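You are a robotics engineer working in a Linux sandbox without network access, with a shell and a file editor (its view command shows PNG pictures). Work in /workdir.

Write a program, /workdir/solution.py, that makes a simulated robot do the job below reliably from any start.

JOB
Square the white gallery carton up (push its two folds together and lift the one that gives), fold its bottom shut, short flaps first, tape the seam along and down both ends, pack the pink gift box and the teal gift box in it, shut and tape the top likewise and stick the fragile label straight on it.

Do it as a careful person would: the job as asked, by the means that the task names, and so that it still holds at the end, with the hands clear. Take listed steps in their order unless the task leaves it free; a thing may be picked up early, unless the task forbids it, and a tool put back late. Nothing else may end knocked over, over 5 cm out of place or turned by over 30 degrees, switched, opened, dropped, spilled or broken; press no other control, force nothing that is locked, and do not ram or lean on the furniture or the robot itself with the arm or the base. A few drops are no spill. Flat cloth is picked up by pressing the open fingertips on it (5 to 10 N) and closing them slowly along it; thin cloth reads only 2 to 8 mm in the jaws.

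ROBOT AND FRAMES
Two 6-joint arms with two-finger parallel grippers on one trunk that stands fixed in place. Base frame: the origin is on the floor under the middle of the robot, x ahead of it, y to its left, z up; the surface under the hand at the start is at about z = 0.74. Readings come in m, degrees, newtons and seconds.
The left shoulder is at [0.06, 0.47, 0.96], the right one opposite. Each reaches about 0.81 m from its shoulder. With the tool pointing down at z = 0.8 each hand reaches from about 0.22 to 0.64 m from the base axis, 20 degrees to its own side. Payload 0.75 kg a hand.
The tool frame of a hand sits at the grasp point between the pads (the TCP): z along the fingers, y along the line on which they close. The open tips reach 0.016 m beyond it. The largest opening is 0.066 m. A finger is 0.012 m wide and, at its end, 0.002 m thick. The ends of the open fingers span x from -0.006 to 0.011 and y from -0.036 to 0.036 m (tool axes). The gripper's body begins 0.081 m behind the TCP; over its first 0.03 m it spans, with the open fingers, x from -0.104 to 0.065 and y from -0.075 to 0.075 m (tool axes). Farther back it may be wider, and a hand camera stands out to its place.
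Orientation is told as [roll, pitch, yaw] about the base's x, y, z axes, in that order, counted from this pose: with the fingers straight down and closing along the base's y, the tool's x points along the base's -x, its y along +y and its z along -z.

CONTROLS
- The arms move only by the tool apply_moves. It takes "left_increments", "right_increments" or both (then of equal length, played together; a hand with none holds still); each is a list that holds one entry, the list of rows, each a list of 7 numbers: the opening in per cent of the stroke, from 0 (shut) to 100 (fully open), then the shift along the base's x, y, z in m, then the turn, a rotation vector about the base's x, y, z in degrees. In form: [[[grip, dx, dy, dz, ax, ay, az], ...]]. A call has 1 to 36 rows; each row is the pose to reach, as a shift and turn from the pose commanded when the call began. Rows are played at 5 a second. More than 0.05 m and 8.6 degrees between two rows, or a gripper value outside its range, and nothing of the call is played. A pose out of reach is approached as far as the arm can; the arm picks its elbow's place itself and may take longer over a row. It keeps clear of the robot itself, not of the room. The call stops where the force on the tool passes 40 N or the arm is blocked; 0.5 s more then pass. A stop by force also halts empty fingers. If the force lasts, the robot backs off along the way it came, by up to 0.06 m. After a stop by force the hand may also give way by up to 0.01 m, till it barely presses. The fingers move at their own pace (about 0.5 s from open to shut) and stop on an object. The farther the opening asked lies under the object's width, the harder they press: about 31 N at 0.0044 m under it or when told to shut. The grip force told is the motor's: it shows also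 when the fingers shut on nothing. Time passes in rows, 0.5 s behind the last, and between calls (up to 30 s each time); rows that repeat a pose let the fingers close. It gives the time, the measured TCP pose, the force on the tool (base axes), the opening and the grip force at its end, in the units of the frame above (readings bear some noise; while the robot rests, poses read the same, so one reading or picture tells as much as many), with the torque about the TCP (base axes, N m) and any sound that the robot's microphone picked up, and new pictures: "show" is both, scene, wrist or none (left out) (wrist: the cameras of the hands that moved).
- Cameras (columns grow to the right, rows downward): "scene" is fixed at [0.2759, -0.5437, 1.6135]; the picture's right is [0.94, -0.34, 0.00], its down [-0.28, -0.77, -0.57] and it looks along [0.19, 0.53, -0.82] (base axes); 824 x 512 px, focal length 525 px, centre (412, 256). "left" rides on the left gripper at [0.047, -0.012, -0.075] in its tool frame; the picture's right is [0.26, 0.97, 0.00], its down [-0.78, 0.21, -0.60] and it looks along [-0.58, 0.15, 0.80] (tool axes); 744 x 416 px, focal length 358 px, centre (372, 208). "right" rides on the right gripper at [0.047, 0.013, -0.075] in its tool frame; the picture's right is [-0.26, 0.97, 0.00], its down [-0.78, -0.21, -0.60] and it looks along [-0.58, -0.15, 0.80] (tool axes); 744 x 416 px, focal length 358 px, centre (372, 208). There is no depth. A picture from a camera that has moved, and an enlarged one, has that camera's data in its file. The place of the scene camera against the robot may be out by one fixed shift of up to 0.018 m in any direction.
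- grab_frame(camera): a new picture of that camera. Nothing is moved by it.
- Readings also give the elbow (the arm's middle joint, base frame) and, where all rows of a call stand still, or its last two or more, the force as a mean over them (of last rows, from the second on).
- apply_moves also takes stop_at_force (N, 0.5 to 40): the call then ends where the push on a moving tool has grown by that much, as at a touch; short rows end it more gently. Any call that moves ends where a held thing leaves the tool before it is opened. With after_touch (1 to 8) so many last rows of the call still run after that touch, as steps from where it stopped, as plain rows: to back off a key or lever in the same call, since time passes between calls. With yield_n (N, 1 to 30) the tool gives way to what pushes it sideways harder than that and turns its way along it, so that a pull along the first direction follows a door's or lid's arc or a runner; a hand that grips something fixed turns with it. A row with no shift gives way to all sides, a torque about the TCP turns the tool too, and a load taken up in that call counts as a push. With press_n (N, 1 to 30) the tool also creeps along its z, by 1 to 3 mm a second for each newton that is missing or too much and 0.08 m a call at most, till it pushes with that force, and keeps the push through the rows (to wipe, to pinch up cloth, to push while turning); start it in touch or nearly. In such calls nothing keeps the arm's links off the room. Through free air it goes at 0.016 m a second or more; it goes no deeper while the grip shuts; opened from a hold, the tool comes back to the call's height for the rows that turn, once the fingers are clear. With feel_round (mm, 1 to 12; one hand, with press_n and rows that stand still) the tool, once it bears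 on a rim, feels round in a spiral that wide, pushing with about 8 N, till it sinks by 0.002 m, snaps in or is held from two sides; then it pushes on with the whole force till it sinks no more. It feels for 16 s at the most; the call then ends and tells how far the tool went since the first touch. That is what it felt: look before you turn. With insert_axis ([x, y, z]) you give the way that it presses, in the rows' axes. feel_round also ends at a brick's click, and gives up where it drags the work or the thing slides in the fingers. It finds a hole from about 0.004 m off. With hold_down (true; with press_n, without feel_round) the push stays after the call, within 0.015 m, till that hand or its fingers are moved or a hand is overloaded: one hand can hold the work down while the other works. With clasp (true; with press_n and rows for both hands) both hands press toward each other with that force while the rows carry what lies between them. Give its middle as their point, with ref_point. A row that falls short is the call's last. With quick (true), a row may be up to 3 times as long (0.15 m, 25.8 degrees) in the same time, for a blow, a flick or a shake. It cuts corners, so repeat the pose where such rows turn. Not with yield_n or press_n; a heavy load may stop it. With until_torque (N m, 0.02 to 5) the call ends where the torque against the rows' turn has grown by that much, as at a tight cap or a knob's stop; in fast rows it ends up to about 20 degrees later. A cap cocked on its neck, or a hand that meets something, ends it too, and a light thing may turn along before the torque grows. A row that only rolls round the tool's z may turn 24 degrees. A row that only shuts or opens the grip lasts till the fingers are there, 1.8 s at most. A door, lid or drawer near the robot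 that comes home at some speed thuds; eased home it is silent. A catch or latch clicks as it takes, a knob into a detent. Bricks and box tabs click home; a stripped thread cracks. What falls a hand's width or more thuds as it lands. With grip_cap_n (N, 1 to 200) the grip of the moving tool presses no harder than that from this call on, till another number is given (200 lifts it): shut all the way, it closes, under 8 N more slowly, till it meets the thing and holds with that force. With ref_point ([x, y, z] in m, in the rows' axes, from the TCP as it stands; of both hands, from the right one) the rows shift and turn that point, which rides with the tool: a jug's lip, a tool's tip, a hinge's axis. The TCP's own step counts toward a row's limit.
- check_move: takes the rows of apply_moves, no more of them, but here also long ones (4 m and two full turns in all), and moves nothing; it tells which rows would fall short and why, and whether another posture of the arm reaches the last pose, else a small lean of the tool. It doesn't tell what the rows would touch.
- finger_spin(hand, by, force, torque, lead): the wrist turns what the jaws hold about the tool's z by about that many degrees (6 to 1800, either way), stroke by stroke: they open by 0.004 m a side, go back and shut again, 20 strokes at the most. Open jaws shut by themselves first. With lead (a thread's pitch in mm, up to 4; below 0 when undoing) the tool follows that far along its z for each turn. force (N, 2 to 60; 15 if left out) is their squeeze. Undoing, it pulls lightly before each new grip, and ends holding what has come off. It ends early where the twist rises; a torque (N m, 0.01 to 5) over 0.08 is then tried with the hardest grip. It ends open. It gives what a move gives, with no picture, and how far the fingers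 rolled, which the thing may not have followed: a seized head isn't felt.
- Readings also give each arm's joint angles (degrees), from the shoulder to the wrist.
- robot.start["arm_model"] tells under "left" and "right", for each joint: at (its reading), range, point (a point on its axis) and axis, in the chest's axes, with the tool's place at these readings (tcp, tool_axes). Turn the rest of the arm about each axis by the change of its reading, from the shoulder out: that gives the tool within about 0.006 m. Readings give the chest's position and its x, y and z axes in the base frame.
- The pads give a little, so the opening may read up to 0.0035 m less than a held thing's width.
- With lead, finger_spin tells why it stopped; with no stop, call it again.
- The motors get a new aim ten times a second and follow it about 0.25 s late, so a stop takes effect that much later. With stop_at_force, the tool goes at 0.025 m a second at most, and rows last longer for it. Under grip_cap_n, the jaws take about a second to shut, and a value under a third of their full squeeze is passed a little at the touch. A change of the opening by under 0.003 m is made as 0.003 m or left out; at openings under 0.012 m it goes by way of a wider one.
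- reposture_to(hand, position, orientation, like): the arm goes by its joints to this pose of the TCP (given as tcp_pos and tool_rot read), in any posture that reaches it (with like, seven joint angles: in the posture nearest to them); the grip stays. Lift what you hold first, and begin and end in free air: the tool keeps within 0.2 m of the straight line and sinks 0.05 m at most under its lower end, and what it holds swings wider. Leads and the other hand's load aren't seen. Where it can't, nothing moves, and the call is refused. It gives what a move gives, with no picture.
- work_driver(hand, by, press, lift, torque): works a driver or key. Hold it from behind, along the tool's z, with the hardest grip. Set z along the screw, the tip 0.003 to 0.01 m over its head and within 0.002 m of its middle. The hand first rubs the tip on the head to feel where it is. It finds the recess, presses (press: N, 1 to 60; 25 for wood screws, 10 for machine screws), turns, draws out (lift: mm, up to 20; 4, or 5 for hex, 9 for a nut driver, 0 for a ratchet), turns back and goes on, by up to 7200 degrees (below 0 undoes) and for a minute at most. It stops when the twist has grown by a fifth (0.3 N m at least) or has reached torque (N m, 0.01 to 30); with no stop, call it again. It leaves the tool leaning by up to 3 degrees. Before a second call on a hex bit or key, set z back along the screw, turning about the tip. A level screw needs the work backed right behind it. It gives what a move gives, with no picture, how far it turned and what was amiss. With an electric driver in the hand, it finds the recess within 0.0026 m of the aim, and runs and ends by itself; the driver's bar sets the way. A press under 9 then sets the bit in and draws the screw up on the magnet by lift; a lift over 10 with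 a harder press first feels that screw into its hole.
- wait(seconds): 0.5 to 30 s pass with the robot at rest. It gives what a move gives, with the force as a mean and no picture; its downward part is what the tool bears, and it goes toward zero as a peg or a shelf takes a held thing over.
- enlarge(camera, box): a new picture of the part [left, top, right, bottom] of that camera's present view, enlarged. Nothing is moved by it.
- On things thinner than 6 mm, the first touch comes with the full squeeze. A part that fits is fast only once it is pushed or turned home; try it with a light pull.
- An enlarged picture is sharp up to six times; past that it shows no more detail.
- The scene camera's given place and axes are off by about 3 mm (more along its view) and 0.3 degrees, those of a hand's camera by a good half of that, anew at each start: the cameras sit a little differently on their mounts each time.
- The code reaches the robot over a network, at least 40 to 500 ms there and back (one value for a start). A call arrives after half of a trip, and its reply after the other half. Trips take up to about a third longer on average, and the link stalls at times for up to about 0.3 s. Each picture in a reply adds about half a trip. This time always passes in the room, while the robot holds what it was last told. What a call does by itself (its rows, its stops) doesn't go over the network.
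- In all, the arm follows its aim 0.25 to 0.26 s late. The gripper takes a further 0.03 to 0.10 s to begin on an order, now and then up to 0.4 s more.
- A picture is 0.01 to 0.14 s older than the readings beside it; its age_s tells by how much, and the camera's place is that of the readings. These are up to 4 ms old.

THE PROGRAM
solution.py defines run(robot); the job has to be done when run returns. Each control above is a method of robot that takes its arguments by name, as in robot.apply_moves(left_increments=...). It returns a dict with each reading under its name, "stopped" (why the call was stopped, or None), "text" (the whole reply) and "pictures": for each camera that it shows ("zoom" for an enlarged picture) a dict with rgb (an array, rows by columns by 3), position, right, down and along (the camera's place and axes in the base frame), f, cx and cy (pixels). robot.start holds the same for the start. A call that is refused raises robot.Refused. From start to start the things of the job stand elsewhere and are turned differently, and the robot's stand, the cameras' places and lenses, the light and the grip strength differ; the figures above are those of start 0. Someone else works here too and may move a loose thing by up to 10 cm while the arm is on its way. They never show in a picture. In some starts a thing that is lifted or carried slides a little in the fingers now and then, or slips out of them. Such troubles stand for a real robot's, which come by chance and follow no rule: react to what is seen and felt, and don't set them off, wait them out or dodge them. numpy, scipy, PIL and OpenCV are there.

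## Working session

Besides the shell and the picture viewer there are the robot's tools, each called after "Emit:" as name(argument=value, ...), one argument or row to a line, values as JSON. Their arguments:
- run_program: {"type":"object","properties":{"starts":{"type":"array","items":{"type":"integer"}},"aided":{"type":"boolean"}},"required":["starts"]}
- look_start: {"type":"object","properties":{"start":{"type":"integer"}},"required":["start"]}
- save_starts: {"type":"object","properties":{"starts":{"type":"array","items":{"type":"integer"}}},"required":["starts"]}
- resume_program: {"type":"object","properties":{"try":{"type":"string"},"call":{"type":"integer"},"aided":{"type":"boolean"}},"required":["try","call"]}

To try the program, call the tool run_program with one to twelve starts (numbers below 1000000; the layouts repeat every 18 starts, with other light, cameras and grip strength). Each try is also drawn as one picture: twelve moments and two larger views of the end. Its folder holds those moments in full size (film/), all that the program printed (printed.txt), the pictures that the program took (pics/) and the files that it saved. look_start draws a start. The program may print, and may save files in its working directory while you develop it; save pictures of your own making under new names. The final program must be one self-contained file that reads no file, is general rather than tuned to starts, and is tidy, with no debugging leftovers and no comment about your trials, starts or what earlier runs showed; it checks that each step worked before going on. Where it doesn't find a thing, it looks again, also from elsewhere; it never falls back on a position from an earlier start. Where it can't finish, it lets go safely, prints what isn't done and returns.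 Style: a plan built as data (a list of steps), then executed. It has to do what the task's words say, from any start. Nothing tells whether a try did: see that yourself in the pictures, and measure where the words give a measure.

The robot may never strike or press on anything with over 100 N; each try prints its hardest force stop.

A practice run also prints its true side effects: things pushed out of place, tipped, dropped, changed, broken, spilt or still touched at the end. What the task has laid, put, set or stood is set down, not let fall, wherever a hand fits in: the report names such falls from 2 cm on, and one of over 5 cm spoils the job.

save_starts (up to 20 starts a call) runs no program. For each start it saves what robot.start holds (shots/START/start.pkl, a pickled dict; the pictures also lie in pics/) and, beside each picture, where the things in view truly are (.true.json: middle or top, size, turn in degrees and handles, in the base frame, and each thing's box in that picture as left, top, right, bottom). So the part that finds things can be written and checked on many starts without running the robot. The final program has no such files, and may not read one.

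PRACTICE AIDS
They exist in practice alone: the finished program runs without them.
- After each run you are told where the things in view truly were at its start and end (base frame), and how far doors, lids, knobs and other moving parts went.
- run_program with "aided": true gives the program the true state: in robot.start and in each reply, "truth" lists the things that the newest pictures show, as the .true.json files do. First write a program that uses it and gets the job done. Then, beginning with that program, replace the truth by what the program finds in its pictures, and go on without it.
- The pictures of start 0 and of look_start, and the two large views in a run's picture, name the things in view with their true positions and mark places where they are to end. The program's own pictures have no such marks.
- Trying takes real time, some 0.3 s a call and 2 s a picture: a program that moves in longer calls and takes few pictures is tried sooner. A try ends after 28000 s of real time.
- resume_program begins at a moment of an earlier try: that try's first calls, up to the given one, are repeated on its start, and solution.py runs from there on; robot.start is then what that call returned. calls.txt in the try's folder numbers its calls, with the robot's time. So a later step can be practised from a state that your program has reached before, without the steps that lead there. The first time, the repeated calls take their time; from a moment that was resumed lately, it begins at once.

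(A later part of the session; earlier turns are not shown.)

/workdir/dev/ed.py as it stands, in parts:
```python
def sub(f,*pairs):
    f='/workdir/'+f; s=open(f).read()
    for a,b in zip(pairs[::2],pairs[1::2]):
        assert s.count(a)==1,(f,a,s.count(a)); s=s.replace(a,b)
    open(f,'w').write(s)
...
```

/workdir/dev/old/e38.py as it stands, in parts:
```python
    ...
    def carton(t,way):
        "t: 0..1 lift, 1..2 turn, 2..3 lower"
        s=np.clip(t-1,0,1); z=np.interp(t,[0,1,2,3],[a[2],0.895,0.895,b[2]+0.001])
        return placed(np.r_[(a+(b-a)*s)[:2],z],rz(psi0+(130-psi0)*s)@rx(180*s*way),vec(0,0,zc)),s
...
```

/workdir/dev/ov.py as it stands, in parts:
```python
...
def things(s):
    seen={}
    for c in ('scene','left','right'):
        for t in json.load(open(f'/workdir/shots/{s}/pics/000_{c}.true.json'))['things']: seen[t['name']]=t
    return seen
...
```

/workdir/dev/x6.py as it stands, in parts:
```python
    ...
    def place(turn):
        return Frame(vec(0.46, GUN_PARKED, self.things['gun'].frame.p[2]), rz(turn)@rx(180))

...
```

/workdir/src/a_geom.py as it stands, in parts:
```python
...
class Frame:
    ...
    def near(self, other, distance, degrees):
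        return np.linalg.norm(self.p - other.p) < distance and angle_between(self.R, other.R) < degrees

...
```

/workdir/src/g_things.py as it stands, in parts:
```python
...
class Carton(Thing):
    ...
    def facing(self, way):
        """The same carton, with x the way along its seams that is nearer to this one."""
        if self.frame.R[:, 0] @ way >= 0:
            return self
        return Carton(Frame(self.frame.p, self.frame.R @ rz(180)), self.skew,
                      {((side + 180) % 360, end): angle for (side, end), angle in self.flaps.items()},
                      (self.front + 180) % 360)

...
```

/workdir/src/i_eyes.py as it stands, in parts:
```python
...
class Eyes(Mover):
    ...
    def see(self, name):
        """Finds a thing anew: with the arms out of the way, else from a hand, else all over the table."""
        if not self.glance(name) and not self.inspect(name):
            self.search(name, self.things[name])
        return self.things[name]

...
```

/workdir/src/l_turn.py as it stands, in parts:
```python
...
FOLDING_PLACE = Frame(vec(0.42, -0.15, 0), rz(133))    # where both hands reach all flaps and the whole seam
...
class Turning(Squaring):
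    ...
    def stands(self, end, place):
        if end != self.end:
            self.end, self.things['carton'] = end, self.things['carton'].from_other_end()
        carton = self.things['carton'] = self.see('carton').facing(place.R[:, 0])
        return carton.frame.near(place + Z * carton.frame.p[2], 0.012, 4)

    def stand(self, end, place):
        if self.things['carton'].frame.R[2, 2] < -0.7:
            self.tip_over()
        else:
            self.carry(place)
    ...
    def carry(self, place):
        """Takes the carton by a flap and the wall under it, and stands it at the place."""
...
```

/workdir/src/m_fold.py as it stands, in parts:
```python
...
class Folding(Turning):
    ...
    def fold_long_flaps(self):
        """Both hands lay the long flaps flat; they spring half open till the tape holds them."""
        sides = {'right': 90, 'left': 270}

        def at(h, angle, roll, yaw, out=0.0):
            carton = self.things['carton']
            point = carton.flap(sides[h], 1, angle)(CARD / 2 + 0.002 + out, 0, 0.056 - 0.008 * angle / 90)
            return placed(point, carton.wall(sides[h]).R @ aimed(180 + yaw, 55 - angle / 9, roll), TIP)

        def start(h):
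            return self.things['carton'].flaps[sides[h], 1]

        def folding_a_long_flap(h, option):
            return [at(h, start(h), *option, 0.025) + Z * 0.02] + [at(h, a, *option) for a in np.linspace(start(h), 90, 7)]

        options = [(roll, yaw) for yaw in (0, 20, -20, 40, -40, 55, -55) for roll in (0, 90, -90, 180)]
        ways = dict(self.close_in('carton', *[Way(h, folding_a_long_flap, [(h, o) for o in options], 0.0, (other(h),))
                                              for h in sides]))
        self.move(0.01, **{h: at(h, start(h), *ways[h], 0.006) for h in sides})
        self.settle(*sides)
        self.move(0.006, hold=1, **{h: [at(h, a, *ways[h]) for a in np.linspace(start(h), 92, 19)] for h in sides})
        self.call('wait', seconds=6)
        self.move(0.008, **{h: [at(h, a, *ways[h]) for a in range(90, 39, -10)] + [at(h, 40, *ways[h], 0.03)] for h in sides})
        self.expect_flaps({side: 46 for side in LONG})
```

```bash
cd /workdir; cat dev/mc.py; cat src/k_square.py; grep -n "stubborn" src/m_fold.py
```

```text
"dry runs on random layouts: mc.py first last [v] [w]"
import sys
_args=[int(x) for x in sys.argv[1:] if x.isdigit()]
src=open('/workdir/dev/dry.py').read(); exec(src[:src.index("if __name__")])
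_Dry=Dry
def layout(k):
    r=np.random.default_rng(k); U=r.uniform
    c=np.array([*[(.47,-.12),(.52,-.17),(.52,-.12),(.42,-.02),(.42,-.07),(.42,-.12),(.47,-.02),(.47,-.07),(.42,-.17),(.47,-.17),(.52,-.07)][r.integers(11)],.742])
    c[:2]+=U(-.01,.008),U(-.006,.006)
    def t(x,y,z,yaw): return dict(centre=np.array([c[0]+U(*x)/1000,c[1]+U(*y)/1000,z]),yaw=U(*yaw))
    while 1:
        T={'carton':dict(centre=c,yaw=-90+U(-1,1)),'pink gift box':t((-120,-80),(235,290),.757,(-110,-70)),'teal gift box':t((-15,30),(240,292),.757,(-120,-72)),
           'fragile label':t((100,135),(258,295),.815,(-100,-70)),'red tape gun':t((20,45),(-435,-385),.769,(-22,12))}
        B=[GIFT_SHAPE.at(Frame([*T[n]['centre'][:2],.74],rz(T[n]['yaw']))) for n in GIFTS]+[FEEDER_SHAPE.at(Frame(T['fragile label']['centre'],rz(T['fragile label']['yaw']+90)))]
        if min(a.carried(np.zeros((1,3)),np.eye(3)[None]).gaps(b)[0] for a,b in itertools.combinations(B,2))>0.012: return T
class Dry(_Dry):
    def __init__(s,k):
        LAY[0]=layout(k); super().__init__(0); s.r=np.random.default_rng(k+1000)
        if V:
            for n,t in LAY[0].items(): _print(n,mm(t['centre']),round(t['yaw']))
    def jolt(s,d,a,bias=(0,0,0)): s.things['carton']=s.things['carton'].moved(*(np.array(bias)+s.r.uniform(-1,1,3)*(d,d,a)))
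    def carry(s,p): super().carry(p); s.jolt(0.005,2)
    def fold_long_flaps(s): super().fold_long_flaps(); s.jolt(0.004,2.5,(0.005,0.005,-0.5))
    def tip_over(s): super().tip_over(); s.jolt(0.015,8)
    def push_wall(s): super().push_wall(); s.jolt(0.005,3)
    def lay_label(s):
        c=s.things['carton']
        if s.r.uniform()<0.3: s.things['carton']=Carton(c.frame,c.skew,c.flaps,(c.front+180)%360)
        super().lay_label()
if __name__=='__main__':
    import multiprocessing as mp
    if len(_args)==1: one(_args[0])
    else:
        with mp.Pool(2) as p: p.map(one,range(*_args),1)


# -------------------------------------------------------- squaring the carton

FLAT = -76    # under this skew, the carton counts as flat


class Squaring(Hands):
    """Opens the flat carton and sets it square."""

    def is_square(self):
        return abs(self.see('carton').skew) < 11

    def square_up(self):
        carton, place = self.things['carton'], self.handy_place()
        if carton.skew >= FLAT:
            with contextlib.suppress(NoPosture):
                return self.push_wall()
        elif carton.base().near(place, 0.014, 5):
            return self.lift_fold()
        try:
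            self.slide(place, {'left': 0.03, 'right': 0.24})
        except NoPosture:
            self.slide(Frame(place.p, carton.base().R), {HANDS[int(carton.frame.p[1] < 0)]: 0.17})

    def handy_place(self):
        """A place for the carton's base, near its own, with the open end toward the left arm and room to unfold."""
        carton = self.things['carton']
        ys = np.clip(max(carton.base().p[1], -0.1) + vec(0, -0.02, 0.02, -0.035, 0.04, -0.05, 0.07, -0.07), -0.17, -0.02)
        places = [Frame(vec(0.46, y, carton.base().p[2]), rz(np.interp(y, (-0.17, -0.02), (-23, -10)))) for y in ys]
        return max(places, key=lambda place: min(0.004, *(
            self.room('carton', [place @ shape.base().inverse() @ shape.frame], shape)
            for shape in (carton.sheared(-88), carton.sheared(45)))))

    def slide(self, place, spots):
        """Presses the lying carton flat and drags it; each hand's fingertip is so far from the left fold."""
        def on(base, angle, h, yaw, pitch, height=0.0):
            point = vec(-0.03 * (len(spots) - 1), LENGTH / 2 - max(0, spots[h] - WIDTH), CARD + height)
            return touching(base(point - rx(-angle) @ Y * min(spots[h], WIDTH)), base.R @ aimed(yaw, pitch))

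        def sliding_the_carton(*option):
            base, angle = self.things['carton'].base(), self.things['carton'].skew + 90
            return [on(base, angle, *option, 0.04), on(base, angle, *option, 0.004), on(base, 0, *option), on(place, 0, *option)]

        options = self.close_in('carton', *[Way(h, sliding_the_carton, [
            (h, -yaw * self.arms[h].side, pitch) for pitch in (25, 40, 55) for yaw in (45, 20, 70)], 0.0) for h in spots])
        carton = self.things['carton']
        base, angles = carton.base(), np.linspace(carton.skew + 90, 0, 5)
        self.move(0.008, **{o[0]: [on(base, angle, *o, 0.004) for angle in angles] for o in options})
        self.move(0.004, hold=1, **{o[0]: self.pressing(o[0], on(base, 0, *o), -Z * 8) for o in options})
        drags = {}
        for o in options:
            height = np.clip(self.pose(o[0]).p[2] - on(base, 0, *o).p[2], -0.005, 0.003)
            frames = [on(base.toward(place, t), 0, *o, height) for t in np.linspace(0, 1, 6)]
            way = frames[-1].p - frames[0].p
            force = 3 * way / (np.linalg.norm(way) + 0.01) - Z * 9
            drags[o[0]] = [self.pressing(o[0], frame, force) for frame in frames]
        self.move(0.005, 2, 1, **drags)
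        self.move(0.008, **{o[0]: [self.pose(o[0]) + Z * 0.005] + [on(place, angle, *o, 0.02) for angle in angles[::-1]]
                            for o in options})
        self.things['carton'] = carton.at(place @ base.inverse() @ carton.frame)

    def scoop(self, x, angle, radius=0.127, out=0.004):
        """The right hand, with its lower finger under the wall that rises at this angle to the free fold."""
        base = self.things['carton'].base()
        point = vec(x, -LENGTH / 2, 0) + rx(-angle) @ vec(0, -radius, -out)
        return placed(base(point), base.R @ rx(45) @ DOWN, fingertip(-1))

    def lift_fold(self):
        """The left hand holds the lower layer down by the ledge that its longer flap leaves;
        the right one gets a finger under the fold that gives and swings it up toward the other."""
        def pin(roll, y, x, z):
            base = self.things['carton'].base()
            return touching(base(x - CREASE[0] - FLAP, y, z - CARD), base.R @ aimed(0, 42, roll))

        def under(radius, z):
            return self.scoop(-0.1, 0, radius, CARD - z)

        def pinning_the_ledge(*where):
            return [pin(*where, -0.016, 0.04), pin(*where, 0, 0.005)]

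        def lifting_the_fold():
            return [under(0.155, 0.04), under(0.131, 0.001), self.scoop(-0.1, 35), self.scoop(-0.1, 70)]

        _, where = self.close_in('carton', Way('right', lifting_the_fold, [()], STROKE), Way(
            'left', pinning_the_ledge, [(roll, y) for y in (-0.02, -0.005, 0.01) for roll in (90, -90)], 0.0))
        self.move(0.01, left=pin(*where, -0.015, 0.008), right=under(0.148, 0.008))
        self.settle('left', 'right')
        self.press('left', pin(*where, -0.015, 0), -Z * 4)
        self.feel_down('right', self.pressing('right', under(0.148, -0.001), -Z * 6, fingertip(-1)))
        left, right = self.tip_height('left'), self.pose('right')(fingertip(-1))[2] - TABLE_TOP
        self.move(0.004, left=pin(*where, -0.012, left + 0.006), right=under(0.146, right + 0.001))
        self.settle('left')
        self.go('left', pin(*where, 0.001, left + 0.006), 0.003, hold=1)
        self.press('left', self.pose('left') - Z * (self.tip_height('left') - left - 0.003), -Z * 4)
        if not 0.0015 < self.tip_height('left') - left < 0.0052:
            raise Trouble('the finger has missed the lower flap')
        self.go('right', under(0.13, right + 0.001), 0.003)
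        self.go('right', [self.scoop(-0.1, angle) for angle in range(10, 71, 10)], 0.01, hold=3)
        self.go('right', [self.scoop(-0.1, angle) for angle in range(60, 14, -5)] + [self.scoop(-0.1, 15, 0.17)], 0.01)
        self.things['carton'] = self.things['carton'].sheared(-63)
        self.lift_off('left', 0.015)
        self.go('left', pin(*where, -0.016, 0.04))

    def push_wall(self):
        """With the lower flap held down, pushes the short wall far past upright, since it springs back."""
        def pin(lean, pitch, roll, y, x=0.0, z=0.0):
            base = self.things['carton'].base()
            return touching(base(x - 0.111, y, z), base.R @ rx(-lean) @ aimed(0, pitch, roll))

        def holding_the_flap(*option):
            return [pin(*option, -0.022, 0.05), pin(*option, -0.014, 0.012), pin(*option)]

        def pushing_the_wall():
            start = self.things['carton'].skew + 90
            return ([self.scoop(-0.02, start, 0.15, 0.02), self.scoop(-0.02, start, 0.127, 0.015)]
                    + [self.scoop(-0.02, angle) for angle in np.linspace(start, 145, 20)])

        options = [(lean, pitch, roll, y) for y in (-0.02, 0, 0.02) for lean in (0, 12) for pitch in (48, 52)
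                   for roll in (0, 90, -90)]
        where, _ = self.close_in('carton', Way('left', holding_the_flap, options, 0.0),
                                 Way('right', pushing_the_wall, [()], STROKE))
        self.go('left', [pin(*where, -0.014, 0.012), pin(*where, 0, 0.008)], 0.008)
        self.press('left', pin(*where), -Z * 8)
        self.go('right', pushing_the_wall()[1:], 0.015)
        self.call('wait', seconds=4)
        self.go('right', [self.scoop(-0.02, angle) for angle in range(140, 74, -5)] + [self.scoop(-0.02, 75, 0.15, 0.04)], 0.012)
        self.things['carton'] = self.things['carton'].sheared(-5)
        self.lift_off('left', 0.012)
        self.go('left', pin(*where, -0.022, 0.05))
36:        stubborn = max(self.overbend[self.end, side] for side in SHORT) > 200
37:        return self.least_fold(SHORT, 'left') >= (60 if stubborn else SHORT_SHUT)
```

```bash
cd /workdir; grep -l -i "moved by" runs/*/* 2>/dev/null | head; ls runs/116_start28 | head -20
```

```text
runs/034_start6/solution.py
runs/035_start6/solution.py
runs/036_start6/solution.py
runs/037_start6/solution.py
runs/038_start6/solution.py
runs/039_start6/solution.py
runs/040_start6/solution.py
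runs/041_start6/solution.py
runs/042_start6/solution.py
runs/043_start6/solution.py
calls.txt
film
film.png
log.txt
pics
printed.txt
solution.py
st
v
```

```bash
cd /workdir; cat > /tmp/e3.py <<'E'
exec(open('/workdir/dev/ed.py').read())
sub('src/m_fold.py','''        options = [(roll, yaw) for yaw in (0, 20, -20, 40, -40, 55, -55) for roll in (0, 90, -90, 180)]
''','''        if max(map(start, sides)) < 12 and not self.is_at(FOLDING_PLACE, 0.02, 7):
            return self.carry(FOLDING_PLACE)
        options = [(roll, yaw) for yaw in (0, 20, -20, 40, -40, 55, -55) for roll in (0, 90, -90, 180)]
''')
sub('src/l_turn.py','''        carton = self.things['carton'] = self.see('carton').facing(place.R[:, 0])
        return carton.frame.near(place + Z * carton.frame.p[2], 0.012, 4)
''','''        self.things['carton'] = self.see('carton').facing(place.R[:, 0])
        return self.is_at(place, 0.012, 4)

    def is_at(self, place, distance, degrees):
        frame = self.things['carton'].frame
        return frame.near(place + Z * frame.p[2], distance, degrees)
''')
E
python3 /tmp/e3.py; dev/mk dev/plan.py PATIENCE=9
```

```text
built
```

Emit:
resume_program(
  try="124_start28",
  call=571,
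  aided=true,
)

```text
start 28: the program ran to its end; ended at 1319 s after 85 calls; force stops 1, the hardest at 40 N; side effects: pk rose was dropped, not set down; pk coral was dropped, not set down; pink gift box was let fall 14 cm into its place; teal gift box was let fall 17 cm into its place; picture: runs/125_start28/film.png
truly, at the start (base frame, m): white gallery carton middle [0.47, -0.07, 0.742], turned -90.0 degrees; pink gift box middle [0.384, 0.211, 0.757], turned -86.0 degrees; white gallery carton inside top [0.425, -0.07, 0.813], turned -90.0 degrees; teal gift box middle [0.47, 0.209, 0.757], turned -83.0 degrees; fragile label middle [0.586, 0.203, 0.815], turned -84.0 degrees; white gallery carton left bottom flap middle [0.388, -0.04, 0.748], turned to 0.0 degrees (shut 90.0, open 0.0); white gallery carton front bottom flap middle [0.384, -0.07, 0.742], turned to 0.0 degrees (shut 90.0, open 0.0); white gallery carton back bottom flap middle [0.384, -0.21, 0.751], turned to 0.0 degrees (shut 90.0, open 0.0); white gallery carton left wall middle [0.47, -0.04, 0.748], turned to 2.0 degrees (shut 90.0, open 0.0); label feeder middle [0.612, 0.205, 0.777], turned -84.0 degrees; white gallery carton right bottom flap middle [0.388, -0.24, 0.744], turned to -0.0 degrees (shut 90.0, open 0.0); white gallery carton back wall middle [0.47, -0.21, 0.751], turned to 178.0 degrees (shut 90.0, open 0.0); white gallery carton right wall middle [0.47, -0.24, 0.744], turned to 2.0 degrees (shut 90.0, open 0.0); white gallery carton left top flap middle [0.552, -0.04, 0.748], turned to 0.0 degrees (shut 90.0, open 0.0); white gallery carton front top flap middle [0.556, -0.07, 0.742], turned to 0.0 degrees (shut 90.0, open 0.0); white gallery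 carton back top flap middle [0.556, -0.21, 0.751], turned to 0.0 degrees (shut 90.0, open 0.0)
truly, at the end (base frame, m): white gallery carton middle [0.507, -0.096, 0.792], turned -56.0 degrees; pink gift box middle [0.459, -0.174, 0.775], turned 87.0 degrees; teal gift box middle [0.41, -0.091, 0.764], turned -151.0 degrees; fragile label middle [0.586, 0.203, 0.815], turned -84.0 degrees; white gallery carton back top flap middle [0.389, -0.177, 0.879], turned to 0.9 degrees (shut 90.0, open 0.0); white gallery carton back wall middle [0.389, -0.178, 0.792], turned to 90.9 degrees (shut 90.0, open 0.0); white gallery carton right top flap middle [0.485, -0.193, 0.85], turned to 71.7 degrees (shut 90.0, open 0.0); white gallery carton left top flap middle [0.411, -0.082, 0.841], turned to 86.5 degrees (shut 90.0, open 0.0); label feeder middle [0.612, 0.205, 0.777], turned -84.0 degrees; white gallery carton front top flap middle [0.506, -0.096, 0.879], turned to 1.3 degrees (shut 90.0, open 0.0); white gallery carton left wall middle [0.391, -0.052, 0.792], turned to 89.1 degrees (shut 90.0, open 0.0); white gallery carton right wall middle [0.505, -0.221, 0.792], turned to 89.1 degrees (shut 90.0, open 0.0); white gallery carton back bottom flap middle [0.418, -0.158, 0.742], turned to 90.0 degrees (shut 90.0, open 0.0)
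truly, parts that move: white gallery carton left bottom flap turns from 90 (shut) to 0 (open) degrees: 0 at the start, 0 to 89.8 on the way, 89.7 at the end; white gallery carton front bottom flap turns from 90 (shut) to 0 (open) degrees: 0 at the start, 0 to 90.1 on the way, 90 at the end; white gallery carton back bottom flap turns from 90 (shut) to 0 (open) degrees: 0 at the start, 0 to 90 on the way, 90 at the end; white gallery carton left wall turns from 90 (shut) to 0 (open) degrees: 2 at the start, 2 to 89.3 on the way, 89.1 at the end; white gallery carton right bottom flap turns from 90 (shut) to 0 (open) degrees: -0 at the start, -0 to 89.7 on the way, 89.7 at the end; white gallery carton back wall turns from 90 (shut) to 0 (open) degrees: 178 at the start, 90.7 to 178 on the way, 90.9 at the end; white gallery carton right wall turns from 90 (shut) to 0 (open) degrees: 2 at the start, 2 to 89.3 on the way, 89.1 at the end; white gallery carton left top flap turns from 90 (shut) to 0 (open) degrees: 0 at the start, 0 to 86.8 on the way, 86.5 at the end
```

```bash
cd /workdir; dev/log - 150 180
```

```text
#### 125_start28
resumed (np.float64(0.0007), -124, '/workdir/runs/124_start28/st/573.pkl')
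== 12 fold the long flaps of the top @571 t1167.7
  see 574 carton 1v b1.00 s0.10 T[ 453 -164  792] psi130 up1.00 sk1 [87,0,72,0] [90,90,90,90] | d[0 3 2] r[0 1 0] sk0 [3,-2,2,1] [6,0,1,1]
  fold 574 T[ 453 -164  792] psi130 up1.00 sk1 [87,0,72,0] [90,90,90,90] | d[-1  2  1] r[0 0 0] sk0 [4,-2,0,1] [6,0,1,1]
   576 r carrying_the_carton [90, -1, 0, 0]
  see 579 carton 2v b1.00 s0.08 T[ 453 -164  792] psi130 up1.00 sk1 [87,0,72,0] [90,90,90,90] | d[-1  2  1] r[0 0 0] sk0 [4,1,1,0] [6,0,1,1]
== 12 fold the long flaps of the top @589 t1197.3
  see 593 carton 1v b1.00 s0.09 T[ 424 -154  792] psi132 up1.00 sk1 [87,0,72,0] [90,90,90,90] | d[-1  1  1] r[0 0 0] sk0 [3,0,4,0] [6,0,1,1]
  fold 593 T[ 424 -154  792] psi132 up1.00 sk1 [87,0,72,0] [90,90,90,90] | d[-1  1  1] r[0 0 0] sk1 [3,-2,-1,1] [6,0,1,1]
   595 r folding_a_long_flap ['right', (90, 40)]
   599 l folding_a_long_flap ['left', (90, 55)]
  see 603 carton 3v b1.00 s0.22 T[ 424 -154  792] psi132 up1.00 sk1 [87,0,72,0] [90,90,90,90] | d[0 2 1] r[0 0 0] sk-0 [5,1,-4,0] [6,0,1,1]
  TEXT 611 ['stopped (left hand): the arm was blocked (hand on something outside); the commanded pose is now the measured one']
  STOP 611 stopped (left hand): the arm was blocked (hand on something outside); the commanded pose is now the measured o
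== 12 fold the long flaps of the top @614 t1246.4
  see 618 carton 1v b0.75 s0.13 T[ 460 -125  792] psi129 up1.00 sk1 [87,2,72,2] [90,90,90,90] | d[-1  2  1] r[0 0 0] sk1 [3,47,-4,47] [6,0,1,1]
  fold 618 T[ 460 -125  792] psi129 up1.00 sk1 [87,2,72,2] [90,90,90,90] | d[-1  1  1] r[0 0 0] sk1 [3,-2,-3,1] [6,0,1,1]
   619 r carrying_the_carton [90, 1, 0, 0]
  see 622 carton 2v b1.00 s0.08 T[ 460 -126  792] psi129 up1.00 sk1 [87,2,72,2] [90,90,90,90] | d[-2  1  1] r[0 0 0] sk0 [4,1,7,1] [6,0,1,1]
== 12 fold the long flaps of the top @631 t1278.9
  see 635 carton 1v b1.00 s0.09 T[ 416 -155  792] psi133 up1.00 sk1 [87,1,72,1] [90,90,90,90] | d[0 2 1] r[0 0 0] sk0 [3,1,3,0] [6,0,1,1]
  fold 635 T[ 416 -155  792] psi133 up1.00 sk1 [87,1,72,1] [90,90,90,90] | d[-1  1  1] r[0 0 0] sk0 [3,-1,2,1] [6,0,1,1]
   637 r folding_a_long_flap ['right', (90, 40)]
   638 l folding_a_long_flap ['left', (0, 55)]
  see 642 carton 3v b0.99 s0.13 T[ 416 -155  792] psi132 up1.00 sk1 [87,1,72,1] [90,90,90,90] | d[-1  1  1] r[0 0 0] sk0 [6,-2,2,1] [6,0,1,1]
  STOP 651 stopped in row 17 (right hand): the force on the tool passed its limit at 40 N (the readings are from after th
fold the long flaps of the top: the move was stopped: stopped in row 17 (right hand): the force on the tool passed its limit at 40 N (the readings are from after the stop); the com
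   at 651 ['move:514', 'play:487']
== 12 fold the long flaps of the top @654 t1316.9
  see 658 carton 1v b1.00 s0.10 T[ 448 -137  792] psi124 up1.00 sk1 [86,1,72,1] [90,90,90,90] | d[-1  1  1] r[0 0 0] sk0 [3,0,-6,0] [6,0,1,1]
  fold 658 T[ 448 -137  792] psi124 up1.00 sk1 [86,1,72,1] [90,90,90,90] | d[-1  2  1] r[0 0 0] sk0 [3,1,-7,0] [6,0,1,1]
FAILED
end call 658 real 180 cpu 18
```

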